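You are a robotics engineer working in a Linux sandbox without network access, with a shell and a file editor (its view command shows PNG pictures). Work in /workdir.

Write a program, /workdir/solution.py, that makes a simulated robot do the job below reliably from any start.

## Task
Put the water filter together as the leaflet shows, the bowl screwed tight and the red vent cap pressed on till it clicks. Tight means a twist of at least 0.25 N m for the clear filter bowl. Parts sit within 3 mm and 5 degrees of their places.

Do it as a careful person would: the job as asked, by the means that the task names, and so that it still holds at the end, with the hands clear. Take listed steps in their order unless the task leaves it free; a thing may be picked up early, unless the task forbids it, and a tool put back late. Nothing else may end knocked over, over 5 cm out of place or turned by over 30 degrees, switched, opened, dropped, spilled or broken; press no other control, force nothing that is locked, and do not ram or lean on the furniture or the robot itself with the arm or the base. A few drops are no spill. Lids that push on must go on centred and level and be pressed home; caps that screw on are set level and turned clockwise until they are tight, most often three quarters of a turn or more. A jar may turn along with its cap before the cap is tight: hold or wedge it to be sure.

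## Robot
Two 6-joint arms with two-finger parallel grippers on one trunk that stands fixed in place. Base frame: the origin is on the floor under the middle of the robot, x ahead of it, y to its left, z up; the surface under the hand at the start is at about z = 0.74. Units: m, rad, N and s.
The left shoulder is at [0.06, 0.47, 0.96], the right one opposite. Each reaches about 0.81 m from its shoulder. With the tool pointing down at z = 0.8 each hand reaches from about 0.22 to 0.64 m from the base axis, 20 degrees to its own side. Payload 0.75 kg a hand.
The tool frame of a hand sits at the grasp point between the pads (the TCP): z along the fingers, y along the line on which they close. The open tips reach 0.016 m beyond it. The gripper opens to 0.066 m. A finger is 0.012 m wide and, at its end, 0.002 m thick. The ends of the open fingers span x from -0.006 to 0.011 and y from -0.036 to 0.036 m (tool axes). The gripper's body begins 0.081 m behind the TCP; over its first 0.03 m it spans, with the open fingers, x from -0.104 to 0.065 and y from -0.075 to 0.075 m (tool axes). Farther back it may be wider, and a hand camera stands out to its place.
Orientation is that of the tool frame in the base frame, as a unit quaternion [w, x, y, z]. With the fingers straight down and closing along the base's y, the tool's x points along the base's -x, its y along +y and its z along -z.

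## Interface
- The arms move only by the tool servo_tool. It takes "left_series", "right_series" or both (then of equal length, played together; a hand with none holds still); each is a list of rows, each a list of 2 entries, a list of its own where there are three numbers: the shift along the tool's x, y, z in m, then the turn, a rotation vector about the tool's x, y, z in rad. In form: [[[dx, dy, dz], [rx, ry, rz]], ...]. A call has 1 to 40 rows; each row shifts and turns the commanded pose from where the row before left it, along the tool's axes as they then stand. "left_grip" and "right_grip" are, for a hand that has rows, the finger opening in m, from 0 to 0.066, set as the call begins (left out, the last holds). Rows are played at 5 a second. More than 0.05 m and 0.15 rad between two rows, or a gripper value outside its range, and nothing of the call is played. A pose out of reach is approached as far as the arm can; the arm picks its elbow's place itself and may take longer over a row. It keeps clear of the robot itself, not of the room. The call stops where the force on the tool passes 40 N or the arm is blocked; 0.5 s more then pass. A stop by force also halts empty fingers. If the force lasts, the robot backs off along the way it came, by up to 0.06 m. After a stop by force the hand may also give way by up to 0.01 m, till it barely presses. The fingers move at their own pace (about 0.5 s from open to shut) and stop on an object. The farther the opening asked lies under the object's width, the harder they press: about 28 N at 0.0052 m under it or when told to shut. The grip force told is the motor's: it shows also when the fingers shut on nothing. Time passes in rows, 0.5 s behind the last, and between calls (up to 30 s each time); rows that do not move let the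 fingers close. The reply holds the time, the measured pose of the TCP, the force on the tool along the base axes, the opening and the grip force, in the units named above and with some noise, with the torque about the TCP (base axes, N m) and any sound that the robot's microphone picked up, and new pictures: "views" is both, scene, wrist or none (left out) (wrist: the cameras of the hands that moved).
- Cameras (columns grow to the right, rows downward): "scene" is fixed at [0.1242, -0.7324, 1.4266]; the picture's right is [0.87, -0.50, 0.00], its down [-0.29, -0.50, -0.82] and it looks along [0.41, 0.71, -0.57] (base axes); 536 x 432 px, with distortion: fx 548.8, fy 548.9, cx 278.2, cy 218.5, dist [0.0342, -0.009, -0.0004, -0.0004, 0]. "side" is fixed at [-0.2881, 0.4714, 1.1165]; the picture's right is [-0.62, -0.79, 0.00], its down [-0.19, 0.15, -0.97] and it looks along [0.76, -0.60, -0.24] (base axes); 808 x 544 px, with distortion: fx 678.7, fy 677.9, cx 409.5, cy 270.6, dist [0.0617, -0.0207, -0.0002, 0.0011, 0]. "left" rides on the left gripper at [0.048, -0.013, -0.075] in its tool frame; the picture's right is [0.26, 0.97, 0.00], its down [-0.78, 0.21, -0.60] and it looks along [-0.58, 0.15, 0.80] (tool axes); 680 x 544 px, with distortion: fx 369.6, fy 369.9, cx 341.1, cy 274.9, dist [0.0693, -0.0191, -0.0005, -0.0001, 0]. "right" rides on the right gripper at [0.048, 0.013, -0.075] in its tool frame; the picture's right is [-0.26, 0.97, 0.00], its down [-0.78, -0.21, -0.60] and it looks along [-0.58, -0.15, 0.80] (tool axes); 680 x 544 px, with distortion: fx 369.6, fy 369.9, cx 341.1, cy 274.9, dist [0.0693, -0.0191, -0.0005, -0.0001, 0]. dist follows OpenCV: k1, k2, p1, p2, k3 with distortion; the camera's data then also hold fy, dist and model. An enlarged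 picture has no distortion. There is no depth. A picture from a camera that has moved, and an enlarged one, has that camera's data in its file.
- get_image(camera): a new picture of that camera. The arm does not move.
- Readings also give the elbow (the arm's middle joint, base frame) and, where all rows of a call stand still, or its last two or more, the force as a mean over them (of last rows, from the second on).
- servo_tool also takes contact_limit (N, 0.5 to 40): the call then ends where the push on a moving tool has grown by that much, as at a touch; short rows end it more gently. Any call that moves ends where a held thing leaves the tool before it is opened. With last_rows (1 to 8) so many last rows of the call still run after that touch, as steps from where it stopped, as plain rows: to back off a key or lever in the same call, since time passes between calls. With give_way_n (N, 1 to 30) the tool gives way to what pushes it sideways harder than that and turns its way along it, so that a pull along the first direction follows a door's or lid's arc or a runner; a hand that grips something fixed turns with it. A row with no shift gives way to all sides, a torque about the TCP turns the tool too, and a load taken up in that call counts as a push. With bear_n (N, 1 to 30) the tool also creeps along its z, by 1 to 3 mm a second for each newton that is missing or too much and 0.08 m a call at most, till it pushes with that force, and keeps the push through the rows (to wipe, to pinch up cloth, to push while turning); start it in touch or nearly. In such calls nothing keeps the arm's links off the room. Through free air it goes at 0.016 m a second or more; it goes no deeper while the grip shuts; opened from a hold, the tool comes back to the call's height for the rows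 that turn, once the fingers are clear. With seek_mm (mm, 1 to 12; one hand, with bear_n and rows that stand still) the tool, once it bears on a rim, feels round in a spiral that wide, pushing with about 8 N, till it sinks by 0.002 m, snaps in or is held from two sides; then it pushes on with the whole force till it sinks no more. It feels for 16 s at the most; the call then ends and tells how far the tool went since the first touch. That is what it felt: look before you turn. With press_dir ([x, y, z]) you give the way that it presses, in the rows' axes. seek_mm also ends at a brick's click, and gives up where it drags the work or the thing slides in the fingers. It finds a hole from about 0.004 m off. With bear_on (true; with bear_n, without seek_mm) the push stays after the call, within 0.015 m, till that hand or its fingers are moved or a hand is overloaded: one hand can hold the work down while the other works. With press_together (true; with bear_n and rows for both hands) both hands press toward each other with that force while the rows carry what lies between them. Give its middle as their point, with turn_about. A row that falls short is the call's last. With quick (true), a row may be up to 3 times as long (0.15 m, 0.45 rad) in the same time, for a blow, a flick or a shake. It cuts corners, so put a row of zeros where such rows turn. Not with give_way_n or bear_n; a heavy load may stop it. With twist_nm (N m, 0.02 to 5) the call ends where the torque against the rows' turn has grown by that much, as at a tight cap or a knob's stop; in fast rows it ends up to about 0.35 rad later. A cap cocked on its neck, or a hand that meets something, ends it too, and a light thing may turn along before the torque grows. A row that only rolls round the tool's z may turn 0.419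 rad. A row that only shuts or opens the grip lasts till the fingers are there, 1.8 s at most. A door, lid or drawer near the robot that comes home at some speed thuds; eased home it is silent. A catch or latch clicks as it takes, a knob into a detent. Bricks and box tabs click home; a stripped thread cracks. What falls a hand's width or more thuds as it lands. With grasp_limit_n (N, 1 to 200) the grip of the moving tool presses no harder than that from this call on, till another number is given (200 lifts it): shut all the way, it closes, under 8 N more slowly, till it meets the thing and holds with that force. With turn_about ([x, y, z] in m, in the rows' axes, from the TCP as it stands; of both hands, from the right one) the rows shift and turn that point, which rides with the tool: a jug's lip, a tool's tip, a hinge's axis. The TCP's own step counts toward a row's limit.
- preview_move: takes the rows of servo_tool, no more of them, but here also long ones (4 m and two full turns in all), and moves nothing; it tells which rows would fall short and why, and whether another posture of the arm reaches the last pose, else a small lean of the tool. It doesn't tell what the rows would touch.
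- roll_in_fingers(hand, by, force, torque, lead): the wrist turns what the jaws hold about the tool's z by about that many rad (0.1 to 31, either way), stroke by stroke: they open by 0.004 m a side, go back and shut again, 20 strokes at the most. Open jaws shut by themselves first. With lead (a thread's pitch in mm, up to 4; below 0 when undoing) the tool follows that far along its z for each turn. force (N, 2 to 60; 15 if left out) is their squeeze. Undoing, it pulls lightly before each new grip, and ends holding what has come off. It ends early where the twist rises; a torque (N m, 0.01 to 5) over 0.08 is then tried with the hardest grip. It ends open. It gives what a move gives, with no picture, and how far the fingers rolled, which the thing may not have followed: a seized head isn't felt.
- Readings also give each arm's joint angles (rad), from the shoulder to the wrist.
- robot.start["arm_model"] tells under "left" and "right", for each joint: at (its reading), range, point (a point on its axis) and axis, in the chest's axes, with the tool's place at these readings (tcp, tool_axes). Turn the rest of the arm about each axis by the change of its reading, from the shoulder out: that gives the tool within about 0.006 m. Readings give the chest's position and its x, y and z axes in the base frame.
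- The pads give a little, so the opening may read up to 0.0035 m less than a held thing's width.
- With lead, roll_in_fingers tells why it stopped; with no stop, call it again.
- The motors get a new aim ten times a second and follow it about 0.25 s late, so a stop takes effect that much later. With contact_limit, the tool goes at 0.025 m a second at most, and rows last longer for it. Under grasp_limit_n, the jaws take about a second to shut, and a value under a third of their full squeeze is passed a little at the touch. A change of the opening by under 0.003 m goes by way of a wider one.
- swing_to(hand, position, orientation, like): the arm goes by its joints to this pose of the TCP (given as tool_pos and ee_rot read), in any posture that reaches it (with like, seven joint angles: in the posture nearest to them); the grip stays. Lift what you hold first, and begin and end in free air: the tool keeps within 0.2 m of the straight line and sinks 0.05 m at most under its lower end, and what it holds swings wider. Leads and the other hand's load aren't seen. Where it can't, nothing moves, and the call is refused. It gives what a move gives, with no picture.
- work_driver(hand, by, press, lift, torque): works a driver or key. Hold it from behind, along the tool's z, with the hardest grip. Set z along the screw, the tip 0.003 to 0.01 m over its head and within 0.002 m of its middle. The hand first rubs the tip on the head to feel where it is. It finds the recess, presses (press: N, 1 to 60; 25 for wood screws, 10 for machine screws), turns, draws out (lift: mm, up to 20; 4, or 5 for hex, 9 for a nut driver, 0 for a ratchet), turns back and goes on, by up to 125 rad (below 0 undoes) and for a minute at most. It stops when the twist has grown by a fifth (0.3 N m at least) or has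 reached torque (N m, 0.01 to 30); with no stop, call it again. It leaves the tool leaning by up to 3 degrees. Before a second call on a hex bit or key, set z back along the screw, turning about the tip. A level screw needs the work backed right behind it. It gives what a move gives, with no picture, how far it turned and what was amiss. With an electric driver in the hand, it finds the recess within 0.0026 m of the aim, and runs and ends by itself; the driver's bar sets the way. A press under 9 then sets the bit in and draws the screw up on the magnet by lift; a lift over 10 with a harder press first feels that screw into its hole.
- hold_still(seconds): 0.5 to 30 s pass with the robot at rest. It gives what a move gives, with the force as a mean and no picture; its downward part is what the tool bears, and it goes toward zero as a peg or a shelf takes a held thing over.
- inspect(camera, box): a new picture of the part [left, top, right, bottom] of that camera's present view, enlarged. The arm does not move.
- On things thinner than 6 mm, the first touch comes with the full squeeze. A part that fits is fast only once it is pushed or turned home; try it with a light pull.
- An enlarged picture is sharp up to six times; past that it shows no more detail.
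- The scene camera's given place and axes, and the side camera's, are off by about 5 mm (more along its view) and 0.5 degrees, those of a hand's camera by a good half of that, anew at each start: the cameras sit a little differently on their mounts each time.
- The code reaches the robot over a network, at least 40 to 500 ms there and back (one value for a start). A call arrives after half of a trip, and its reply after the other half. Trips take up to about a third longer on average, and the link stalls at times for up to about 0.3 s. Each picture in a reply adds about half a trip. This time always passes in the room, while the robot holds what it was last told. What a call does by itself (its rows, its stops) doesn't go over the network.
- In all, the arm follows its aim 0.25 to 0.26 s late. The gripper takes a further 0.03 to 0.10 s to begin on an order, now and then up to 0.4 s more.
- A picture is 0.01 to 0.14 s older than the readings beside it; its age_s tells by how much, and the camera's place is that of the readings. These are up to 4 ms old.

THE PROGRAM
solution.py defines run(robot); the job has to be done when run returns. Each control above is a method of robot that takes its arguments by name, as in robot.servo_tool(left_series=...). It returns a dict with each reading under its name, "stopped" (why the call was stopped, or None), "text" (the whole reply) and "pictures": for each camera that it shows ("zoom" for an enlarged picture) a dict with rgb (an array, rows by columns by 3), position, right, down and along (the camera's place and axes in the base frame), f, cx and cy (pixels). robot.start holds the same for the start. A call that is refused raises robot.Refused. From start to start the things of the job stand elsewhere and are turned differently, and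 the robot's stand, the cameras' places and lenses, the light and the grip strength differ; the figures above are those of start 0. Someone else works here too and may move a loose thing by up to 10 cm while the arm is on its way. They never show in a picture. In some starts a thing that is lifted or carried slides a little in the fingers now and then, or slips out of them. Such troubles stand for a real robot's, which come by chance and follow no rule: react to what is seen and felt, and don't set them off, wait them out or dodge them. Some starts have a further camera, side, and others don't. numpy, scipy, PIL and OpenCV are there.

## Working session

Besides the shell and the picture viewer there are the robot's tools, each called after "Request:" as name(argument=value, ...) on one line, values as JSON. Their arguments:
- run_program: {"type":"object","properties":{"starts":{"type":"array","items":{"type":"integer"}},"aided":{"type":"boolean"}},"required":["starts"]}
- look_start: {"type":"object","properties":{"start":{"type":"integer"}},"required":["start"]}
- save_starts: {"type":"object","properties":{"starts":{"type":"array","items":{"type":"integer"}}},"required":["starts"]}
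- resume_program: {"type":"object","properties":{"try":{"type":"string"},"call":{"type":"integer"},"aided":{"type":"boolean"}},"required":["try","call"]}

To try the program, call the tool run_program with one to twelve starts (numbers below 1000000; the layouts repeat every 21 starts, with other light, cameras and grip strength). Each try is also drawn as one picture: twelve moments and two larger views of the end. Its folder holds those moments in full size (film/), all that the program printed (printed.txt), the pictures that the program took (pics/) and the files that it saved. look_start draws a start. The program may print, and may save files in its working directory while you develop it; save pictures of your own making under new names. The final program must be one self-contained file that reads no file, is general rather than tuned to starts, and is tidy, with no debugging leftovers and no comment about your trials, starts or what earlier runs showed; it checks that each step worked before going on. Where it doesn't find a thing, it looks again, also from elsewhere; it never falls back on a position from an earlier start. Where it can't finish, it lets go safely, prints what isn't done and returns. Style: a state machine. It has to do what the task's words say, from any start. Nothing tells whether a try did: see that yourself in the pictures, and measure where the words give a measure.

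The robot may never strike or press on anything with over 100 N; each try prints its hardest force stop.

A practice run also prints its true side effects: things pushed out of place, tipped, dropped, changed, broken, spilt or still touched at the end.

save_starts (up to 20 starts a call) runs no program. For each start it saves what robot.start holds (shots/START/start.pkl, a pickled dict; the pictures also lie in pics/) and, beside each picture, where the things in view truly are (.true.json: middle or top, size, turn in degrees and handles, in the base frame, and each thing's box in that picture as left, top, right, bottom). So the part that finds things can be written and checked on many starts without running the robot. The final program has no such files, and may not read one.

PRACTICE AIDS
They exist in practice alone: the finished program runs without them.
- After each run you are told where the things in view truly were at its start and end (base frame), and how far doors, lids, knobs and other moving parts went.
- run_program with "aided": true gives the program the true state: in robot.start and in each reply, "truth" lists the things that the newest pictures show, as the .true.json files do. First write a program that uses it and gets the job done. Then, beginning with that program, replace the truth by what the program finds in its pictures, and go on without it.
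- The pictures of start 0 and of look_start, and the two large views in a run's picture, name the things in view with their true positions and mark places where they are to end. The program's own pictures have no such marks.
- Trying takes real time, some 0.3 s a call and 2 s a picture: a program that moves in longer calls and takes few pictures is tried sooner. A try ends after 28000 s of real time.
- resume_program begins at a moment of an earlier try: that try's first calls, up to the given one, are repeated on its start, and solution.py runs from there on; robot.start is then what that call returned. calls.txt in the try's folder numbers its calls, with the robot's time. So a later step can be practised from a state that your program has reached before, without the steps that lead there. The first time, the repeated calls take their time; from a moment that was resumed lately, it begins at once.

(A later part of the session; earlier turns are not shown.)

```bash
cd /workdir && cat src/1_base.py src/2_vision.py
```

```text
"""Assemble the water filter: seal ring, yellow and green cartridge, bowl, vent cap.

Outlines of the parts are fitted to the pictures. Every fit refines one joint estimate of where
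the parts are and of how far the arms and cameras lie from their readings. A state machine picks
each part with a leaning hand, aligns it over the filter head, fits it and checks the result.
"""
from dataclasses import dataclass
from functools import lru_cache
from itertools import product

import cv2
import numpy as np
from scipy.ndimage import maximum_filter1d
from scipy.spatial import ConvexHull
from scipy.spatial.transform import Rotation

MM = 0.001
DEG = np.pi / 180
UP = np.array([0.0, 0.0, 1.0])
TABLE_Z = 0.74
WIDE_OPEN = 0.066
HANDS = ("left", "right")


# ---------------------------------------------------------------- geometry

def norm(vector):
    return float(np.linalg.norm(vector))


def unit(vector):
    return np.asarray(vector, float) / max(norm(vector), 1e-12)


def wrap(angle):
    return (angle + np.pi) % (2 * np.pi) - np.pi


def ramp(value, low, high):
    return np.clip((value - low) / (high - low), 0.0, 1.0)


def heading(azimuth):
    return np.array([np.cos(azimuth), np.sin(azimuth), 0.0])


def turn(vector):
    return cv2.Rodrigues(np.asarray(vector, float))[0]


def turn_vector(matrix):
    return Rotation.from_matrix(matrix).as_rotvec()


def turn_between(first, second):
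    """The shortest rotation that takes one unit vector to another."""
    axis = np.cross(first, second)
    return turn(unit(axis) * np.arctan2(norm(axis), first @ second))


def pose(rotation=None, position=(0.0, 0.0, 0.0)):
    result = np.eye(4)
    if rotation is not None:
        result[:3, :3] = rotation
    result[:3, 3] = position
    return result


def nudge(vector):
    """The pose given by a rotation vector followed by a shift."""
    return pose(turn(vector[:3]), vector[3:6])


def about(point, rotation):
    return pose(rotation, point - rotation @ point)


def shifted(frame, shift):
    return pose(frame[:3, :3], frame[:3, 3] + shift)


def inverse(frame):
    return pose(frame[:3, :3].T, -frame[:3, :3].T @ frame[:3, 3])


def apply(frame, points):
    return points @ frame[:3, :3].T + frame[:3, 3]


def tilt_of(frame):
    return float(np.arccos(np.clip(frame[2, 2], -1.0, 1.0)))


def lathe(profile, count=60):
    """Points of a round body, from (radius, height) pairs in mm."""
    angle = np.linspace(0, 2 * np.pi, count, endpoint=False)
    return MM * np.concatenate([np.column_stack([r * np.cos(angle), r * np.sin(angle), np.full(count, z)])
                                for r, z in profile])


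def block(size, middle, radius=0.0):
    """Points of a box with rounded edges, from sizes in mm."""
    ball = np.zeros((1, 3))
    if radius:
        ball = radius * lathe([(np.cos(e), np.sin(e)) for e in np.linspace(-1.5, 1.5, 7)], 12)
    signs = np.array([[x, y, z] for x in (-1, 1) for y in (-1, 1) for z in (-1, 1)])
    corners = MM * (signs * (np.array(size) / 2 - radius) + middle)
    return (corners[:, None] + ball).reshape(-1, 3)


# ---------------------------------------------------------------- shapes

class Piece:
    """A convex piece of a thing. Its colour lies inside its outline, or outside if it is a hole."""

    def __init__(self, points, colour=None, hole=False, solid=True):
        self.points, self.colour, self.hole = points, colour, hole
        self.planes = None
        if solid and not hole:
            self.planes = np.unique(ConvexHull(points).equations.round(7), axis=0)

    def hides(self, eye, points):
        """Whether the piece lies between the eye and each point, all in its own frame."""
        start = self.planes[:, :3] @ eye + self.planes[:, 3] + 0.4 * MM
        rate = (points - eye) @ self.planes[:, :3].T
        crossing = -start / np.where(np.abs(rate) < 1e-12, 1e-12, rate)
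        enters = np.where(rate < 0, crossing, 0.0).max(1)
        leaves = np.where(rate >= 0, crossing, 1.0).min(1)
        return enters < np.minimum(leaves, 1.0)


@dataclass
class Shape:
    """A thing that stands on its origin, with z up its axis."""
    title: str
    colour: str
    radius: float
    height: float
    pieces: list


def cartridge(title, colour, height):
    profile = [(20.75, 0), (22, 1.25), (22, height - 1.25), (20.75, height)]
    return Shape(title, colour, 22 * MM, height * MM, [Piece(lathe(profile), colour)])


def finger(side, opening, whole):
    """The tip of a finger in the tool frame, or all of it."""
    sections = [(16.5, -1.6, 8.4, 0.0, 1.7), (-12.0, -11.3, 14.8, 2.5, 11.8)]
    if whole:
        sections += [(-47.0, -26.0, 26.0, 2.5, 27.0), (-70.0, -24.0, 24.0, 2.5, 29.0)]
    return MM * np.array([[x, side * (opening / MM / 2 + y), z] for z, x0, x1, y0, y1 in sections
                          for x in (x0, x1) for y in (y0, y1)])


BLOCK_TOP = 29.4 * MM
NECK_TOP = 52.6 * MM
TUBE_TOP = 136.7 * MM
GLASS_TOP = 108.4 * MM
LEAFLET_WIDTH, LEAFLET_LEAN = 0.42, 0.152

SHAPES = {
    "head": Shape("filter head", "blue", 62 * MM, TUBE_TOP, [
        Piece(block((74.4, 99.3, 29.4), (0, 0, 14.7), 3.6), "blue"),
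        Piece(lathe([(24.8, 29.4), (25.25, 40), (25.25, 50.4), (23.5, 52.6)]), "blue"),
        Piece(lathe([(5.03, 52.6), (5.03, 135.1), (3.4, 136.7)], 36), "white"),
        Piece(block((122, 24, 4), (0, 0, 2))),
        Piece(block((14, 186, 16), (0, 0, 13)))]),
    "ring": Shape("black seal ring", "black", 29.5 * MM, 8 * MM, [
        Piece(lathe([(29.2, 0), (29.46, 0.3), (29.46, 7.6), (29.2, 7.9)]), "black", solid=False),
        Piece(lathe([(25.76, 0.4)]), "black", hole=True),
        Piece(lathe([(25.76, 7.5)]), "black", hole=True)]),
    "yellow": cartridge("yellow softener cartridge", "yellow", 48),
    "green": cartridge("green carbon cartridge", "green", 32),
    "bowl": Shape("clear filter bowl", "blue", 29.3 * MM, 118.5 * MM, [
        Piece(lathe([(29.7, 0), (30.05, 1), (30.05, 14), (29.7, 15.1)]), "blue"),
        Piece(lathe([(29.2, 15.1)]), "blue", hole=True),
        Piece(lathe([(29.2, 15.1), (29.2, 105.8), (26.6, 108.4)]), "glass"),
        Piece(lathe([(4.2, 108.4), (4.2, 117.8), (3.5, 118.5)], 36), "steel")]),
    "cap": Shape("red vent cap", "red", 9.2 * MM, 17 * MM, [
        Piece(lathe([(9.0, 0), (9.25, 1), (9.25, 12.5), (9.0, 14.5), (7.5, 16.8)], 48), "red")]),
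    "leaflet": Shape("leaflet", "white", 0.21, 0.265, [
        Piece(MM * np.array([[x, y, z] for y in (-210, 210) for x, z in ((0, 0), (4, 0), (152, 265), (156, 265))]))]),
}
PARTS = ("ring", "yellow", "green", "bowl", "cap")


# ---------------------------------------------------------------- pictures

TABLE_TINT = np.array([0.07, -0.13])
WORK_AREA = (0.22, 0.80, -0.56, 0.56)


def sample(image, pixels):
    grid = np.ascontiguousarray(pixels.reshape(len(pixels), -1, 2), np.float32)
    values = cv2.remap(image, grid, None, cv2.INTER_LINEAR, borderMode=cv2.BORDER_REPLICATE)
    return values.reshape(pixels.shape[:-1] + image.shape[2:])


def table_grid(step, area=WORK_AREA):
    x, y = np.meshgrid(np.arange(area[0], area[1], step), np.arange(area[2], area[3], step), indexing="ij")
    return np.column_stack([x.ravel(), y.ravel(), np.full(x.size, TABLE_Z)])


class View:
    """A picture with its camera, and the camera's colour cast taken out."""

    def __init__(self, camera, picture, joints=None, cast=None):
        self.camera, self.joints = camera, joints
        self.rgb = np.asarray(picture["rgb"], np.float32)
        self.size = np.array(self.rgb.shape[1::-1])
        u, _, vt = np.linalg.svd(np.column_stack([picture[key] for key in ("right", "down", "along")]))
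        self.read_pose = pose(u @ vt, picture["position"])
        self.focal = np.array([picture["f"], picture.get("fy", picture["f"])], float)
        self.centre = np.array([picture["cx"], picture["cy"]], float)
        self.dist = np.asarray(picture.get("dist", np.zeros(5)), float)
        self.white = max(float(np.percentile(self.rgb[::4, ::4].max(2), 80)), 60.0)
        self.maps = {}
        self.cast = np.zeros(2)
        self.cast = self.table_cast() if cast is None else cast

    def table_cast(self):
        pixels = self.pixels(apply(inverse(self.read_pose), table_grid(0.01, (0.28, 0.58, -0.4, 0.4))))
        colours = sample(self.rgb, pixels)[self.contains(pixels)]
        colours = colours[colours.max(1) > 0.55 * self.white]
        if len(colours) < 50:
            return np.zeros(2)
        return np.clip(np.median(np.column_stack(self.tint(colours)), axis=0) - TABLE_TINT, -0.12, 0.12)

    def pixels(self, points):
        """Project points that are given in the camera's frame."""
        depth = np.maximum(points[..., 2], 0.005)
        x, y = points[..., 0] / depth, points[..., 1] / depth
        k1, k2, p1, p2, k3 = self.dist
        r2 = np.minimum(x * x + y * y, 2.0)
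        scale = 1 + r2 * (k1 + r2 * (k2 + r2 * k3))
        u = x * scale + 2 * p1 * x * y + p2 * (r2 + 2 * x * x)
        v = y * scale + p1 * (r2 + 2 * y * y) + 2 * p2 * x * y
        return np.stack([u, v], -1) * self.focal + self.centre

    def contains(self, pixels, margin=0.0):
        return ((pixels >= margin) & (pixels <= self.size - 1 - margin)).all(-1)

    def tint(self, rgb):
        """Red and blue against green, as logarithms."""
        logs = np.log(np.maximum(rgb, 0.0) + 6.0)
        return logs[..., 0] - logs[..., 1] - self.cast[0], logs[..., 2] - logs[..., 1] - self.cast[1]

    def likeness(self, colour, rgb):
        red, blue = self.tint(rgb)
        light = rgb.max(-1) / self.white
        if colour == "blue":
            return ramp(blue - 0.5 * red, 0.17, 0.31)
        if colour == "yellow":
            return ramp(-blue, 0.35, 0.6) * ramp(red, -0.05, 0.1) * ramp(-red, -0.7, -0.5)
        if colour == "green":
            return ramp(-red - np.maximum(blue, 0), 0.1, 0.25) * ramp(-blue, -0.1, 0.0)
        if colour == "red":
            return ramp(red, 0.36, 0.58) * ramp(blue, -0.7, -0.5)
        if colour == "table":
            return ramp(-np.hypot(red - TABLE_TINT[0], blue - TABLE_TINT[1]), -0.095, -0.05)
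        grey = ramp(-np.hypot(red, blue), -0.45, -0.3)
        if colour == "black":
            return ramp(-light, -0.42, -0.3) * grey
        return ramp(light, 0.35, 0.5) * grey

    def colour_map(self, colour):
        if colour not in self.maps:
            smooth = cv2.GaussianBlur(self.rgb, (0, 0), 2.0 if colour == "table" else 0.6)
            self.maps[colour] = self.likeness(colour, smooth).astype(np.float32)
        return self.maps[colour]


@dataclass
class Outline:
    """Samples along the visible outline of a piece, with outward normals and the width of printed stripes."""
    colour: str
    points: np.ndarray
    pixels: np.ndarray
    normals: np.ndarray
    stripe: float


def hull(points):
    """The convex outline of points in a camera's frame: their order, and their directions."""
    flat = points[:, :2] / np.maximum(points[:, 2:], 0.005)
    order = cv2.convexHull((flat * 1000).astype(np.float32), returnPoints=False)[:, 0]
    return order, flat[order]


def depth_within(polygon, flat):
    edge = np.roll(polygon, -1, 0) - polygon
    length = np.linalg.norm(edge, axis=1)
    real = length > 1e-6
    inward = np.column_stack([-edge[real, 1], edge[real, 0]]) / length[real, None]
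    return (flat @ inward.T - (polygon[real] * inward).sum(1)).min(1)


def trace_piece(view, piece, placed):
    order, flat = hull(apply(placed, piece.points))
    order, flat = np.append(order, order[0]), np.vstack([flat, flat[:1]])
    along = np.append(0, np.cumsum(np.linalg.norm(np.diff(flat, axis=0), axis=1))) * view.focal[0]
    count = int(np.clip(along[-1] / 4.0, 30, 300))
    at = (np.arange(count) + 0.5) * along[-1] / count
    index = np.searchsorted(along, at) - 1
    share = (at - along[index]) / (along[index + 1] - along[index])
    step = piece.points[order[index + 1]] - piece.points[order[index]]
    points = piece.points[order[index]] + share[:, None] * step
    pixels = view.pixels(apply(placed, points))
    tangent = view.pixels(apply(placed, points + 0.01 * step)) - pixels
    tangent /= np.linalg.norm(tangent, axis=1, keepdims=True) + 1e-12
    return points, pixels, tangent[:, ::-1] * ([-1, 1] if piece.hole else [1, -1])


def trace(view, pieces, placed, others=(), masks=()):
    """The visible outlines of pieces. Others are (piece, pose) pairs that may hide them; masks always do."""
    around = [(piece, placed) for piece in pieces] + list(others)
    hulls = [hull(apply(frame, piece.points))[1] for piece, frame in around]
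    outlines = []
    for piece in pieces:
        if piece.colour is None or apply(placed, piece.points)[:, 2].min() < 0.01:
            continue
        points, pixels, normals = trace_piece(view, piece, placed)
        seen = apply(placed, points)
        flat = seen[:, :2] / seen[:, 2:]
        keep = view.contains(pixels, 5)
        for mask in masks:
            keep &= depth_within(mask, flat) * view.focal[0] < -3
        for (other, frame), polygon in zip(around, hulls):
            own = other in pieces
            if other is piece or not keep.any():
                continue
            inside = depth_within(polygon, flat) * view.focal[0]
            if other.hole:
                if piece.hole and own:
                    keep &= inside > 0
            elif other.colour == piece.colour and not (own and piece.hole):
                keep &= inside < -2
            elif other.planes is not None and (own or other.colour != "glass") and (inside > 0).any():
                back = inverse(frame)
                keep &= ~other.hides(back[:3, 3], apply(back, seen))
        if keep.sum() >= 3:
            stripe = 2 * MM * view.focal[0] / seen[:, 2].mean() if piece.colour in ("yellow", "green") else 0.0
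            outlines.append(Outline(piece.colour, points[keep], pixels[keep], normals[keep], stripe))
    return outlines


def find_edges(view, outline, reach):
    """For each sample, how far along its normal the colour ends, and how clearly."""
    step = max(0.5, reach / 16)
    stripe = int(outline.stripe / step / 2)
    span = int(reach / step) + int(np.ceil(4.0 / step)) + 2 * stripe + 1
    offsets = np.arange(-span, span + 1) * step
    normals = outline.normals[:, None, None]
    grid = (outline.pixels[:, None, None] + offsets[:, None, None] * normals
            + np.array([-1.3, 0, 1.3])[:, None] * normals[..., ::-1] * [1, -1])
    kernel = cv2.getGaussianKernel(9, max(0.7 / step, 0.6))
    profile = cv2.sepFilter2D(sample(view.rgb, grid).mean(2), -1, kernel, np.ones(1), borderType=cv2.BORDER_REPLICATE)
    slope = np.linalg.norm(np.gradient(profile, axis=1), axis=2) / step
    gap = max(round(2.5 / step), 1)
    if outline.colour == "glass":
        red, blue = view.tint(profile)
        quality = ramp(np.roll(blue - red, gap, 1) - np.roll(blue - red, -gap, 1), 0.005, 0.04) * slope / (slope + 2)
        quality *= 1 - np.roll(view.likeness("blue", profile), gap, 1)
    elif outline.colour == "steel":
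        quality = slope / (slope + 8)
    else:
        like = maximum_filter1d(view.likeness(outline.colour, profile), 2 * stripe + 1, axis=1)
        beyond = np.roll(like, -gap - stripe, 1) * (0.4 if outline.colour == "white" else 1.0)
        quality = np.roll(like, gap + stripe, 1) * (1 - beyond) * slope / (slope + 4)
    quality *= (slope >= np.roll(slope, 1, 1)) & (slope > np.roll(slope, -1, 1)) & (np.abs(offsets) <= reach)
    best = (quality * np.exp(-0.7 * (offsets / reach) ** 2)).argmax(1).clip(1, len(offsets) - 2)
    rows = np.arange(len(best))
    before, peak, after = (slope[rows, best + k] for k in (-1, 0, 1))
    fraction = 0.5 * (before - after) / np.minimum(before - 2 * peak + after, -1e-6)
    weight = quality[rows, best]
    return offsets[best] + step * fraction.clip(-0.5, 0.5), np.where(weight > 0.2, weight, 0.0)


def best_shift(view, outlines, reach):
    """The shift in the picture that lays the outlines best round their colours."""
    steps = np.linspace(-reach, reach, 2 * int(min(reach / 1.5, 25)) + 1)
    shifts = np.stack(np.meshgrid(steps, steps), -1).reshape(-1, 1, 2)
    gap = max(steps[1] - steps[0], 2.0)
    score = -0.5 * np.linalg.norm(shifts[:, 0], axis=1) / reach
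    for outline in outlines:
        if outline.colour not in ("white", "glass", "steel"):
            image = view.colour_map(outline.colour)
            inner = sample(image, outline.pixels - gap * outline.normals + shifts)
            outer = sample(image, outline.pixels + gap * outline.normals + shifts)
            score += (inner * (1 - outer)).sum(1)
    return shifts[score.argmax(), 0]


@dataclass
class Fit:
    change: np.ndarray
    covariance: np.ndarray
    support: float
    count: int
    surprise: float


def slopes(function, at):
    value = function(at)
    return value, np.stack([(function(at + 1e-6 * e) - value) / 1e-6 for e in np.eye(len(at))], -1)


def fit_outline(view, outlines_at, placed, prior):
    """Refine a body's pose in the camera's frame. The change and its prior are in the body's frame."""
    change = np.zeros(6)
    outlines = outlines_at(placed)
    if sum(len(o.points) for o in outlines) < 12:
        return None
    points = np.concatenate([o.points for o in outlines])
    _, motion = slopes(lambda c: view.pixels(apply(placed @ nudge(c), points)), change)
    mean = motion.mean(0)
    spread = np.sqrt(np.trace(mean @ prior @ mean.T))
    if spread > 2.5:
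        shift = best_shift(view, outlines, min(3 * spread + 3, 150))
        change = prior @ mean.T @ np.linalg.solve(mean @ prior @ mean.T + np.eye(2), shift)
    widest = np.sqrt(np.einsum("nij,jk,nik->n", motion, prior, motion).max())
    size = np.ptp(np.concatenate([o.pixels for o in outlines]), axis=0).max()
    first = np.clip(min(2.5 * widest, 0.15 * size), 3, 30)
    information = np.linalg.inv(prior)
    for reach in np.append(np.geomspace(first, 2.5, 3 + int(first / 5)), 2.5):
        outlines = outlines_at(placed @ nudge(change))
        if not outlines:
            return None
        points, pixels, normals = (np.concatenate([getattr(o, key) for o in outlines])
                                   for key in ("points", "pixels", "normals"))
        offset, weight = np.concatenate([find_edges(view, o, reach) for o in outlines], axis=1)
        edges = pixels + offset[:, None] * normals
        miss, jacobian = slopes(lambda c: ((view.pixels(apply(placed @ nudge(c), points)) - edges) * normals).sum(1), change)
        step = np.zeros(6)
        for scale in np.geomspace(reach, max(reach / 3, 1.0), 6):
            trust = weight / (1 + ((miss + jacobian @ step) / scale) ** 2) ** 2 / scale ** 2
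            total = jacobian.T @ (jacobian * trust[:, None]) + information
            step = -np.linalg.solve(total, jacobian.T @ (trust * miss) + information @ change)
        change = change + step
    good = (weight > 0) & (np.abs(miss + jacobian @ step) < 1.3)
    plain = np.concatenate([np.full(len(o.points), o.colour not in ("glass", "steel")) for o in outlines])
    counted = good | plain if plain.sum() >= 12 else np.ones(len(good), bool)
    return Fit(change, np.linalg.inv(total), good.sum() / counted.sum(), int(good.sum()),
               float(np.sqrt(change @ information @ change)))
```

```bash
cd /workdir && cat src/3_scene.py
```

```text
# ---------------------------------------------------------------- what is where

ON_TABLE = np.array([0.001, 0.001, 1e-4, 0.008, 0.008, 0.0001])
IN_HAND = np.array([0.04, 0.04, 1e-4, 0.002, 0.002, 0.002])
FIT_NOISE = np.array([0.002, 0.002, 0.002, 0.00015, 0.00015, 0.00015])


class Scene:
    """One Gaussian estimate of the things' poses and of the errors of the arms and cameras.

    Each block of six numbers is a small rotation and shift, or six joint offsets.
    """

    def __init__(self, arms):
        self.arms = arms
        sigmas = {}
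        for hand in HANDS:
            sigmas[hand, "base"] = [0.010] * 3 + [0.006] * 3
            sigmas[hand, "joints"] = [0.012] * 3 + [0.03] * 3
            sigmas[hand, "mount"] = [0.015] * 3 + [0.003] * 3
            sigmas[hand, "fingers"] = [0.004] * 3 + [0.002, 0.002, 0.003]
        for camera in ("scene", "side"):
            sigmas[camera, "mount"] = [0.007] * 3 + [0.004, 0.004, 0.008]
        for name in SHAPES:
            sigmas[name] = ON_TABLE
        self.blocks = {key: np.arange(6 * i, 6 * i + 6) for i, key in enumerate(sigmas)}
        self.state = np.zeros(6 * len(sigmas))
        self.covariance = np.diag(np.concatenate(list(sigmas.values())) ** 2)
        self.anchors = {}

    def put(self, name, frame, sigma, parent=None):
        """Start a thing's estimate afresh: in the room, on another thing or in a hand."""
        index = self.blocks[name]
        self.anchors[name] = parent, frame
        self.state[index] = 0.0
        self.covariance[index, :] = self.covariance[:, index] = 0.0
        self.covariance[index, index] = np.square(sigma)

    def forget(self, name):
        self.anchors.pop(name, None)

    def loosen(self, key, sigma):
        index = self.blocks[key]
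        self.covariance[index, index] += np.square(sigma)

    def parent(self, name):
        return self.anchors[name][0]

    def local(self, name):
        return self.anchors[name][1] @ nudge(self.state[self.blocks[name]])

    def arm_error(self, hand, joints, state):
        error = about(np.array([0.5, 0.0, 0.8]), turn(state[self.blocks[hand, "base"]][:3]))
        error[:3, 3] += state[self.blocks[hand, "base"]][3:]
        _, points, axes = self.arms[hand].chain(joints)
        for point, axis, offset in zip(points, axes, state[self.blocks[hand, "joints"]]):
            error = error @ about(point, turn(axis * offset))
        return error

    def camera_pose(self, view, state=None):
        state = self.state if state is None else state
        mounted = view.read_pose @ nudge(state[self.blocks[view.camera, "mount"]])
        if view.camera in HANDS:
            return self.arm_error(view.camera, view.joints, state) @ mounted
        return mounted

    def tool_error(self, hand, state):
        camera = self.arms[hand].camera
        return (camera @ nudge(state[self.blocks[hand, "mount"]]) @ inverse(camera)
                @ nudge(state[self.blocks[hand, "fingers"]]))

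    def pose_of(self, name, state=None):
        """The true pose of a thing, or of a hand's tool."""
        state = self.state if state is None else state
        if name in HANDS:
            arm = self.arms[name]
            return self.arm_error(name, arm.joints, state) @ arm.tool @ self.tool_error(name, state)
        parent, frame = self.anchors[name]
        frame = frame @ nudge(state[self.blocks[name]])
        return frame if parent is None else self.pose_of(parent, state) @ frame

    def tool_at(self, hand, joints):
        return self.arm_error(hand, joints, self.state) @ self.arms[hand].chain(joints)[0] @ self.tool_error(hand, self.state)

    def reading_for(self, hand, goal, near):
        """The joint angles that read so when the tool is truly at the goal, or None."""
        joints = near
        tool_error = inverse(self.tool_error(hand, self.state))
        for _ in range(3):
            joints = self.arms[hand].solve(inverse(self.arm_error(hand, joints, self.state)) @ goal @ tool_error, near)
        return joints

    def relative(self, view, name, state):
        """The pose of a thing in the frame of the camera that took the view."""
        hand = view.camera
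        if hand in HANDS and (name == hand or (name not in HANDS and self.parent(name) == hand)):
            tool = inverse(self.arms[hand].camera) @ nudge(state[self.blocks[hand, "fingers"]])
            return tool if name == hand else tool @ self.anchors[name][1] @ nudge(state[self.blocks[name]])
        return inverse(self.camera_pose(view, state)) @ self.pose_of(name, state)

    def involved(self, view, name):
        owners = {view.camera}
        while name is not None:
            owners.add(name)
            name = None if name in HANDS else self.parent(name)
        return np.concatenate([index for key, index in self.blocks.items() if key in owners or key[0] in owners])

    def finger_masks(self, view):
        if view.camera not in HANDS:
            return []
        tool = self.relative(view, view.camera, self.state)
        gap = self.arms[view.camera].opening
        return [hull(apply(tool, finger(side, gap, True)))[1] for side in (-1, 1)]

    def surroundings(self, view, name):
        others = []
        for other in self.anchors:
            if other != name:
                frame = self.relative(view, other, self.state)
                others += [(piece, frame) for piece in SHAPES[other].pieces
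                           if apply(frame, piece.points)[:, 2].min() > 0.005]
        return others

    def measure(self, view, name, pieces=None):
        """Fit a thing's outline in a view. Returns the fit, and what accept() needs, or None."""
        index = self.involved(view, name)
        placed = self.relative(view, name, self.state)
        back = inverse(placed)

        def moved(values):
            state = self.state.copy()
            state[index] = values
            step = back @ self.relative(view, name, state)
            skew = (step - step.T) / 2
            return np.array([skew[2, 1], skew[0, 2], skew[1, 0], *step[:3, 3]])

        pieces = pieces or SHAPES[name].pieces
        others, masks = [], []
        if name not in HANDS:
            others, masks = self.surroundings(view, name), self.finger_masks(view)
        if not trace(view, pieces, placed, others, masks):
            return None
        link = slopes(moved, self.state[index])[1]
        prior = link @ self.covariance[np.ix_(index, index)] @ link.T + np.diag(FIT_NOISE ** 2)
        if name not in HANDS and self.parent(name) != view.camera:
            shake = slopes(lambda c: apply(back @ nudge(c), placed[:3, 3]), np.zeros(6))[1]
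            prior[3:, 3:] += shake @ np.diag([0.0008 ** 2] * 3 + [0.0002 ** 2] * 3) @ shake.T
        fit = fit_outline(view, lambda frame: trace(view, pieces, frame, others, masks), placed, prior)
        return fit and (fit, self.covariance[:, index] @ link.T @ np.linalg.inv(prior), prior)

    def accept(self, fit, gain, prior):
        self.state += gain @ fit.change
        self.covariance -= gain @ (prior - fit.covariance) @ gain.T
        self.covariance = (self.covariance + self.covariance.T) / 2

    def observe(self, view, name, support=0.6, pieces=None):
        """Take in a view of a thing, if its outline is there as expected."""
        result = self.measure(view, name, pieces)
        if result and result[0].support >= support and result[0].count >= 14 and result[0].surprise < 5.5:
            self.accept(*result)
            return True
        return False

    def observe_fingers(self, view):
        tips = [Piece(finger(side, self.arms[view.camera].opening, False), "black") for side in (-1, 1)]
        return self.observe(view, view.camera, 0.35, tips)


def probe_points(name, places, eye):
    """For a thing stood at each place: points that show its colour, and points just clear of it."""
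    shape = SHAPES[name]
    toward = (eye - places) * [1, 1, 0]
    toward /= np.linalg.norm(toward, axis=1, keepdims=True) + 1e-9
    r, h = shape.radius / MM, shape.height / MM

    def arc(radius, height, first, last, count):
        return [(radius * np.cos(a), radius * np.sin(a), height) for a in np.linspace(first, last, count) * DEG]

    if name == "head":
        inner = arc(33, 26, 0, 330, 12) + arc(33, 8, -60, 60, 3) + arc(20, 48, -90, 90, 5)
        outer = arc(80, 0, -75, 75, 6) + arc(75, 30, 90, 270, 8)
    elif name == "ring":
        inner = arc(27.6, 4, 0, 340, 18)
        outer = arc(39, 0, -75, 75, 6) + arc(39, 8, 105, 255, 6) + arc(12, 4, 0, 300, 6)
    elif name == "bowl":
        inner = arc(29.5, 7, -70, 70, 9)
        outer = arc(38, 0, -90, 90, 7) + arc(29, 32, -50, 50, 5)
    else:
        inner = arc(0.7 * r, 0.2 * h, -90, 90, 5) + arc(0.7 * r, 0.85 * h, 0, 300, 6)
        outer = arc(r + 7, 0, -90, 90, 5) + arc(r + 7, h, 90, 270, 5)
    axes = np.stack([toward, np.cross(UP, toward), np.broadcast_to(UP, toward.shape)], 1)
    return [places[:, None] + MM * np.array(points) @ axes for points in (inner, outer)]


def likely_places(scene, view, name):
    """The places on the table where a view most looks like the thing standing upright."""
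    image = view.colour_map(SHAPES[name].colour).copy()
    covers = scene.finger_masks(view)
    for other in {"leaflet", "head"} & set(scene.anchors) - {name}:
        if other == "leaflet" or name == "bowl":
            frame = scene.relative(view, other, scene.state)
            covers += [hull(apply(frame, piece.points))[1] for piece in SHAPES[other].pieces]
    for polygon in covers:
        corners = view.pixels(np.column_stack([polygon, np.ones(len(polygon))]))
        cv2.fillConvexPoly(image, corners.clip(-30000, 30000).astype(np.int32), 0.0)
    camera = scene.camera_pose(view)
    places = table_grid(0.006 if name == "head" else 0.0035)
    places = places[view.contains(view.pixels(apply(inverse(camera), places)))]
    if not len(places):
        return []
    scores = []
    for some in np.array_split(places, len(places) // 10000 + 1):
        inner, outer = (view.pixels(apply(inverse(camera), points)) for points in probe_points(name, some, camera[:3, 3]))
        scores.append((sample(image, inner) * view.contains(inner)).mean(1) - sample(image, outer).mean(1))
    score = np.concatenate(scores)
    found = []
    while len(found) < 4 and score.max() > 0.3:
        found.append((float(score.max()), places[score.argmax()]))
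        score[np.linalg.norm(places - found[-1][1], axis=1) < 0.03] = 0.0
    return found


def stands_free(scene, name, place):
    """Whether a thing could stand at a place, given the leaflet and the head."""
    if "leaflet" in scene.anchors:
        x, y, _ = apply(inverse(scene.pose_of("leaflet")), place)
        if x > 0 and abs(y) < LEAFLET_WIDTH / 2:
            return False
    if name != "head" and "head" in scene.anchors:
        return norm(place - scene.pose_of("head")[:3, 3]) > 0.03 + SHAPES[name].radius
    return True


def find_upright(scene, views, name):
    """Look for a thing anywhere on the table, and take it into the scene if its outline fits."""
    scene.forget(name)
    trials = []
    for view in views:
        for score, place in likely_places(scene, view, name):
            if not stands_free(scene, name, place):
                continue
            for yaw in np.arange(-75, 90, 30) * DEG if name == "head" else [0.0]:
                sigma = np.array([1e-4, 1e-4, 0.25, 0.006, 0.006, 1e-4]) if name == "head" else ON_TABLE * [1, 1, 1, 0.4, 0.4, 1]
                scene.put(name, pose(turn(yaw * UP), place), sigma)
                result = scene.measure(view, name)
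                if result and result[0].support > 0.55 and result[0].count >= 14:
                    trials.append((result[0].support + score, view, scene.local(name), sigma))
                scene.forget(name)
    if not trials:
        return False
    _, view, frame, sigma = max(trials, key=lambda trial: trial[0])
    scene.put(name, frame, sigma)
    result = scene.measure(view, name)
    scene.put(name, frame @ nudge(result[0].change * [0, 0, 1, 1, 1, 0]), sigma * [1, 1, 0.3, 6, 6, 1])
    return scene.observe(view, name, 0.5) or scene.forget(name) or False


def find_leaflet(scene, views):
    """Place the leaflet so that the table's colour ends at its foot and sides, in all views."""
    across = np.linspace(-0.2, 0.2, 15)
    slope = np.array([LEAFLET_LEAN, 0, SHAPES["leaflet"].height])
    face = np.array([share * slope + [0, y, 0] for share in (0.02, 0.05, 0.2, 0.5) for y in across])
    clear = np.array([[x, y, 0] for x in (-0.008, -0.02) for y in across]
                     + [share * slope + [0, y, 0] for share in (0.0, 0.05, 0.1, 0.2) for y in (-0.222, 0.222, -0.235, 0.235)])

    def scores(options):
        cos, sin = np.cos(options[:, 2:]), np.sin(options[:, 2:])
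        total = np.zeros(len(options))
        for view in views:
            back = inverse(scene.camera_pose(view))
            light = 1 - view.colour_map("black")
            image = (2 * view.colour_map("table") - 1) * light
            for points, sign in ((face, -1), (clear, 1)):
                x, y, z = points.T
                room = np.stack([options[:, :1] + cos * x - sin * y, options[:, 1:2] + sin * x + cos * y,
                                 np.broadcast_to(TABLE_Z + z, (len(options), len(z)))], -1)
                pixels = view.pixels(apply(back, room))
                total += sign * (sample(image, pixels) * view.contains(pixels)).mean(1)
        return total

    def lattice(*axes):
        return np.stack(np.meshgrid(*axes), -1).reshape(-1, 3)

    options = lattice(np.arange(0.42, 0.8, 0.015), np.arange(-0.5, 0.51, 0.04), np.arange(-72, 73, 6) * DEG)
    best = options[scores(options).argmax()]
    for size in (1.0, 0.4):
        steps = np.linspace(-size, size, 11)
        options = best + lattice(0.02 * steps, 0.05 * steps, 6 * DEG * steps)
        best = options[scores(options).argmax()]
    scene.put("leaflet", pose(turn(best[2] * UP), [best[0], best[1], TABLE_Z]), ON_TABLE)
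```

```bash
cd /workdir && cat src/4_arm.py src/6_cell.py
```

```text
# ---------------------------------------------------------------- the arms

def about_y(angle):
    c, s = np.cos(angle), np.sin(angle)
    return np.array([[c, 0, s], [0, 1, 0], [-s, 0, c]])


def about_z(angle):
    c, s = np.cos(angle), np.sin(angle)
    return np.array([[c, -s, 0], [s, c, 0], [0, 0, 1]])


def leaning(azimuth, lean):
    """The tool's orientation with level jaws, leaning from straight down toward an azimuth."""
    return about_z(azimuth) @ about_y(np.pi - lean)


class Arm:
    """Kinematics and motion of one arm, in the terms of its own readings.

    The joints are waist, shoulder, elbow, forearm roll, wrist pitch and tool roll.
    """

    REAL_JOINTS = [0, 1, 3, 4, 5, 6]
    LEVERS = np.array([0.6, 0.6, 0.45, 0.12, 0.2, 0.08])
    LAG = np.array([[-0.0025, -0.032, -0.013, -0.003, -0.004, -0.003], [0.0025, -0.006, -0.002, 0.003, 0.003, 0.003]])
    LAG_RANGE = np.array([0.005, 0.02, 0.014, 0.008, 0.01, 0.008])
    LEARNING = np.array([0.35, 0.55, 0.5, 0.15, 0.25, 0.15])

    def __init__(self, robot, hand):
        self.robot, self.hand = robot, hand
        model = robot.start["arm_model"][hand]
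        self.side = 1 if hand == "left" else -1
        self.signs = np.array([-self.side, 1, 1, -self.side, 1, -self.side])
        points = np.array(model["point"]) + robot.start["chest position"]
        self.shoulder = points[1]
        upper = points[3] - points[1]
        self.lengths = norm(upper), norm(points[5] - points[3]), norm(np.subtract(model["tcp"], model["point"][5]))
        self.crook = np.arccos(unit(upper)[2]) * np.sign(upper[:2] @ (points[5] - points[1])[:2]) - model["at"][1]
        self.limits = np.sort(np.array(model["range"])[self.REAL_JOINTS] * self.signs[:, None], axis=1)
        self.lag = self.LAG.copy()
        self.read(robot.start)
        self.command, self.synced = self.tool, False
        self.direction = np.zeros(6, int)
        self.camera_poses = []

    def read(self, reply):
        w, x, y, z = reply[self.hand + "_ee_rot"]
        self.tool = pose(Rotation.from_quat([x, y, z, w]).as_matrix(), reply[self.hand + "_tool_pos"])
        self.opening = reply[self.hand + "_opening"]
        self.squeeze = reply[self.hand + "_grip_force"]
        self.force = np.array(reply[self.hand + "_force"])
        self.torque = np.array(reply[self.hand + "_wrist_torque"])
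        self.joints = self.refine(np.array(reply[self.hand + "_joint angles"])[self.REAL_JOINTS] * self.signs, self.tool)

    def note_camera(self, view):
        """Average where the hand's camera is read to be in the tool frame."""
        self.camera_poses.append(inverse(self.tool) @ view.read_pose)
        mean = np.mean(self.camera_poses, axis=0)
        u, _, vt = np.linalg.svd(mean[:3, :3])
        self.camera = pose(u @ vt, mean[:3, 3])

    def chain(self, joints):
        """The tool's pose, and a point on each joint's axis with its direction."""
        waist = about_z(joints[0])
        elbow = self.shoulder + self.lengths[0] * (waist @ about_y(joints[1] + self.crook))[:, 2]
        forearm = waist @ about_y(joints[1] + joints[2]) @ about_z(joints[3])
        wrist = elbow + self.lengths[1] * forearm[:, 2]
        tool = forearm @ about_y(joints[4]) @ about_z(joints[5])
        points = np.array([self.shoulder, self.shoulder, elbow, wrist, wrist, wrist])
        axes = np.array([UP, waist[:, 1], waist[:, 1], forearm[:, 2], forearm[:, 1], tool[:, 2]])
        return pose(tool, wrist + self.lengths[2] * tool[:, 2]), points, axes

    def jacobian(self, joints):
        tool, points, axes = self.chain(joints)
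        return tool, np.vstack([np.cross(axes, tool[:3, 3] - points).T, axes.T])

    def refine(self, joints, goal):
        """Joint angles close to the given ones that put the tool at the goal."""
        weight = np.array([1, 1, 1, 0.2, 0.2, 0.2])
        for _ in range(4):
            tool, jacobian = self.jacobian(joints)
            error = weight * np.append(goal[:3, 3] - tool[:3, 3], turn_vector(goal[:3, :3] @ tool[:3, :3].T))
            jacobian = jacobian * weight[:, None]
            joints = joints + np.linalg.solve(jacobian.T @ jacobian + 2e-4 * np.eye(6), jacobian.T @ error)
        return joints

    def stretch(self, goal):
        """How far the wrist is from the shoulder, as a share of the arm's length."""
        return norm(goal[:3, 3] - self.lengths[2] * goal[:3, 2] - self.shoulder) / sum(self.lengths[:2])

    def solve(self, goal, near=None):
        """Joint angles for a tool pose; of the two wrist postures, the one nearer to the given angles."""
        upper, fore, hand = self.lengths
        reach = goal[:3, 3] - hand * goal[:3, 2] - self.shoulder
        distance = np.clip(norm(reach), 0.05, upper + fore - 1e-4)
        waist = np.arctan2(reach[1], reach[0])
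        slant = np.arctan2(norm(reach[:2]), reach[2])
        first = slant - np.arccos((upper ** 2 + distance ** 2 - fore ** 2) / (2 * upper * distance))
        second = slant + np.arccos(np.clip((fore ** 2 + distance ** 2 - upper ** 2) / (2 * fore * distance), -1, 1))
        wrist = (about_z(waist) @ about_y(second)).T @ goal[:3, :3]
        options = []
        for sign in (1, -1):
            roll = np.arctan2(sign * wrist[1, 2], sign * wrist[0, 2])
            pitch = sign * np.arccos(np.clip(wrist[2, 2], -1, 1))
            rest = (about_z(roll) @ about_y(pitch)).T @ wrist
            shoulder = first - self.crook
            options.append(np.array([waist, shoulder, second - shoulder, roll, pitch, np.arctan2(rest[1, 0], rest[0, 0])]))
        near = np.zeros(6) if near is None else near
        return min(options, key=lambda q: np.abs(q - near)[[3, 5]].sum() + 10 * (self.margin(q) < 0))

    def margin(self, joints):
        return float(min((joints - self.limits[:, 0]).min(), (self.limits[:, 1] - joints).min()))

    def path(self, first, last, step):
        """Joint angles along which the grasp point goes straight and the wrist turns evenly."""
        start, end = self.chain(first)[0], self.chain(last)[0]
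        count = max(norm(end[:3, 3] - start[:3, 3]) / step, np.abs(last - first).max() / min(8 * step, 0.16),
                    norm(turn_vector(start[:3, :3].T @ end[:3, :3])) / min(6 * step, 0.11), 1)
        path = []
        for share in np.linspace(0, 1, int(np.ceil(count)) + 1)[1:]:
            joints = first + share * (last - first)
            for _ in range(3):
                tool, jacobian = self.jacobian(joints)
                error = start[:3, 3] + share * (end[:3, 3] - start[:3, 3]) - tool[:3, 3]
                joints[:3] += np.linalg.solve(jacobian[:3, :3].T @ jacobian[:3, :3] + 1e-3 * np.eye(3), jacobian[:3, :3].T @ error)
            path.append(joints)
        return path

    def sync(self):
        """Make sure of the commanded pose, by swinging to where the tool already is."""
        joints = self.joints + self.lags(self.joints).mean(0)
        goal = self.chain(joints)[0]
        like = np.insert(joints * self.signs, 2, 0.0)
        try:
            self.read(self.robot.swing_to(hand=self.hand, position=goal[:3, 3].round(4).tolist(), like=like.tolist(),
                                          orientation=np.roll(Rotation.from_matrix(goal[:3, :3]).as_quat(), 1).tolist()))
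        except self.robot.Refused:
            return
        self.command, self.synced = goal, True

    def play(self, commands, **options):
        """Send tool poses as rows, and keep track of the commanded pose."""
        rows, poses = [], []
        current = self.command
        for target in commands:
            step = inverse(current) @ target
            count = int(max(norm(step[:3, 3]) / 0.045, norm(turn_vector(step[:3, :3])) / 0.14)) + 1
            for left in range(count, 0, -1):
                step = inverse(current) @ target
                shift, vector = (step[:3, 3] / left).round(4), (turn_vector(step[:3, :3]) / left).round(4)
                rows.append([shift.tolist(), vector.tolist()])
                current = current @ pose(turn(vector), shift)
                poses.append(current)
        for first in range(0, len(rows), 40):
            reply = self.robot.servo_tool(**{self.hand + "_series": rows[first:first + 40]}, **options)
            self.read(reply)
            self.command = poses[:first + 40][-1]
            self.fell_short = bool(reply["stopped"]) or "out of reach" in reply["text"]
            if self.fell_short:
                self.command, self.synced = self.tool, False
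                break
        return reply

    def lags(self, joints):
        """How far the aims must lie from the joints to keep them turning backward, and forward."""
        return self.lag

    def follow(self, path, **options):
        """Move along joint angles, leading each joint by what its friction holds it back, then relax."""
        before, aims = self.joints, []
        self.moving = np.zeros(6, bool)
        for joints in path:
            moving = np.abs(joints - before) * self.LEVERS > 0.15 * MM
            self.direction = np.where(moving, joints > before, self.direction).astype(int)
            self.moving |= moving
            before = np.where(moving, joints, before)
            lags = self.lags(joints)
            aims.append(joints + np.where(self.moving, lags[self.direction, np.arange(6)], lags.mean(0)))
        self.aim = aims[-1]
        aims += [self.aim, self.aim, path[-1] + lags.mean(0)]
        return self.play([self.chain(aim)[0] for aim in aims], **options)

    def learn(self):
        """After a move through free air, note how far each joint stayed behind its aim."""
        index = self.direction, np.arange(6)
        error = (self.aim - self.joints - self.lags(self.joints)[index]) * self.moving
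        if not self.fell_short and (np.abs(error) * self.LEVERS).max() < 8 * MM:
            self.lag[index] += self.LEARNING * error
            self.lag = np.clip(self.lag + 0.3 * self.LEARNING * error, self.LAG - self.LAG_RANGE, self.LAG + self.LAG_RANGE)

    def grip(self, opening, **options):
        return self.play([self.command] * 2, **{self.hand + "_grip": opening}, **options)


# ---------------------------------------------------------------- looking and moving

class Trouble(Exception):
    """A step did not go as expected."""


class Cell:
    """The robot at its table: it looks, moves, and keeps the scene up to date."""

    def __init__(self, robot):
        self.robot = robot
        self.arms = {hand: Arm(robot, hand) for hand in HANDS}
        self.scene = Scene(self.arms)
        self.casts = {}
        self.first_views = [self.view(camera, picture) for camera, picture in robot.start["pictures"].items()]
        for view in self.first_views:
            if view.camera in HANDS:
                self.scene.observe_fingers(view)

    def view(self, camera, picture):
        arm = self.arms.get(camera)
        view = View(camera, picture, arm and arm.joints, self.casts.get(camera))
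        self.casts[camera] = view.cast
        if arm:
            arm.note_camera(view)
        return view

    def look(self, camera):
        if camera in HANDS:
            reply = self.arms[camera].play([self.arms[camera].command], views="wrist")
        else:
            reply = self.robot.get_image(camera=camera)
        return self.view(camera, reply["pictures"][camera])

    def look_all(self):
        return [self.look(camera) for camera in self.casts]

    def enlarge(self, view, name, points=None):
        """A closer view of a thing, or of some of its points, if the view shows it."""
        points = skin(name) if points is None else points
        pixels = view.pixels(apply(self.scene.relative(view, name, self.scene.state), points))
        pixels = pixels[view.contains(pixels)]
        if not len(pixels):
            return None
        half = view.size / 2 * np.clip((1.25 * np.ptp(pixels, axis=0) / view.size).max() + 0.04, 1 / 6, 1)
        middle = np.clip((pixels.min(0) + pixels.max(0)) / 2, half, view.size - half)
        box = [int(edge) for edge in np.concatenate([middle - half, middle + half])]
        picture = self.robot.inspect(camera=view.camera, box=box)["pictures"]["zoom"]
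        return View(view.camera, picture, view.joints, view.cast)

    def move(self, hand, *goals, step=0.012, **options):
        """Take the tool straight through some true poses."""
        arm = self.arms[hand]
        path = [arm.joints]
        for goal in goals:
            path += path[-1:] + arm.path(path[-1], self.scene.reading_for(hand, goal, path[-1]), step)
        return arm.follow(path[2:], **options)

    def miss(self, hand, goal, point=(0.0, 0.0, 0.0)):
        """How far a point of the tool is from where it should be; height counts half."""
        tool = self.scene.pose_of(hand)
        shift = (apply(tool, np.array(point)) - apply(goal, np.array(point))) * [1, 1, 0.5]
        return max(norm(shift), 0.03 * norm(turn_vector(tool[:3, :3].T @ goal[:3, :3])))

    def settle(self, hand, goal, tolerance, point=(0.0, 0.0, 0.0), tries=6):
        """Take the tool to a true pose in free air. Small corrections need a run-up from above."""
        for _ in range(tries):
            miss = self.miss(hand, goal, point)
            if miss < tolerance:
                return True
            if miss > 4 * MM:
                self.move(hand, goal, step=np.clip(miss / 4, 0.003, 0.012))
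            else:
                self.move(hand, shifted(goal, 7 * MM * UP), goal, step=0.003)
            self.arms[hand].learn()
        return self.miss(hand, goal, point) < tolerance

    def routes(self, hand, goal):
        """Lists of poses by way of which the tool might go to a goal, the shortest first."""
        arm = self.arms[hand]
        start = self.scene.pose_of(hand)

        def raised(tool, height, back=0.0):
            inward = unit((arm.shoulder - tool[:3, 3]) * [1, 1, 0])
            tool = shifted(tool, max(height - tool[2, 3], 0.0) * UP + back * inward)
            while arm.stretch(tool) > 0.975:
                tool = shifted(tool, 0.004 * inward)
            return tool

        yield [goal]
        for back in (0.0, 0.06, 0.13):
            for height in (0.80, 0.85, 0.90, 0.94, 0.99, 1.04):
                first, last = raised(start, height, back), raised(goal, height, back)
                yield [first, goal]
                yield [last, goal]
                yield [first, last, goal]

    def travel(self, hand, goal, opening=None):
        """Take the tool to a true pose by a way that keeps clear of everything."""
        arm = self.arms[hand]
        if not arm.synced:
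            arm.sync()
        room = Room(self.scene, hand, max(arm.opening, opening or 0.0))
        ends = [(tool[:3, 3], room.clearance(tool)) for tool in (self.scene.pose_of(hand), goal)]
        best = -np.inf, None
        for route in self.routes(hand, goal):
            path, worst = [arm.joints], 0.0
            for target in route:
                path += arm.path(path[-1], self.scene.reading_for(hand, target, path[-1]), 0.015)
            for joints in path[1:-1]:
                tool = self.scene.tool_at(hand, joints)
                wanted = min([0.025] + [gap - MM + 0.2 * norm(tool[:3, 3] - place) for place, gap in ends])
                worst = min(worst, room.clearance(tool) - wanted, 0.99 - arm.stretch(arm.chain(joints)[0]))
                if worst < best[0]:
                    break
            best = max(best, (worst, route), key=lambda option: option[0])
            if worst == 0.0:
                break
        if best[0] < -0.02:
            raise Trouble("there is no free way for the %s hand" % hand)
        reply = self.move(hand, *best[1], step=0.03, **({} if opening is None else {hand + "_grip": opening}))
        arm.learn()
        if self.miss(hand, goal) > 0.03:
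            raise Trouble("the %s arm did not get there (%s)" % (hand, reply["stopped"]))

    def park(self, hand):
        """Take a hand out of the way, to where its camera sees the table."""
        side = self.arms[hand].side
        goal = pose(leaning(-side * 35 * DEG, 10 * DEG), [0.33, side * 0.33, 1.0])
        if self.miss(hand, goal) > 0.03:
            self.travel(hand, goal)
```

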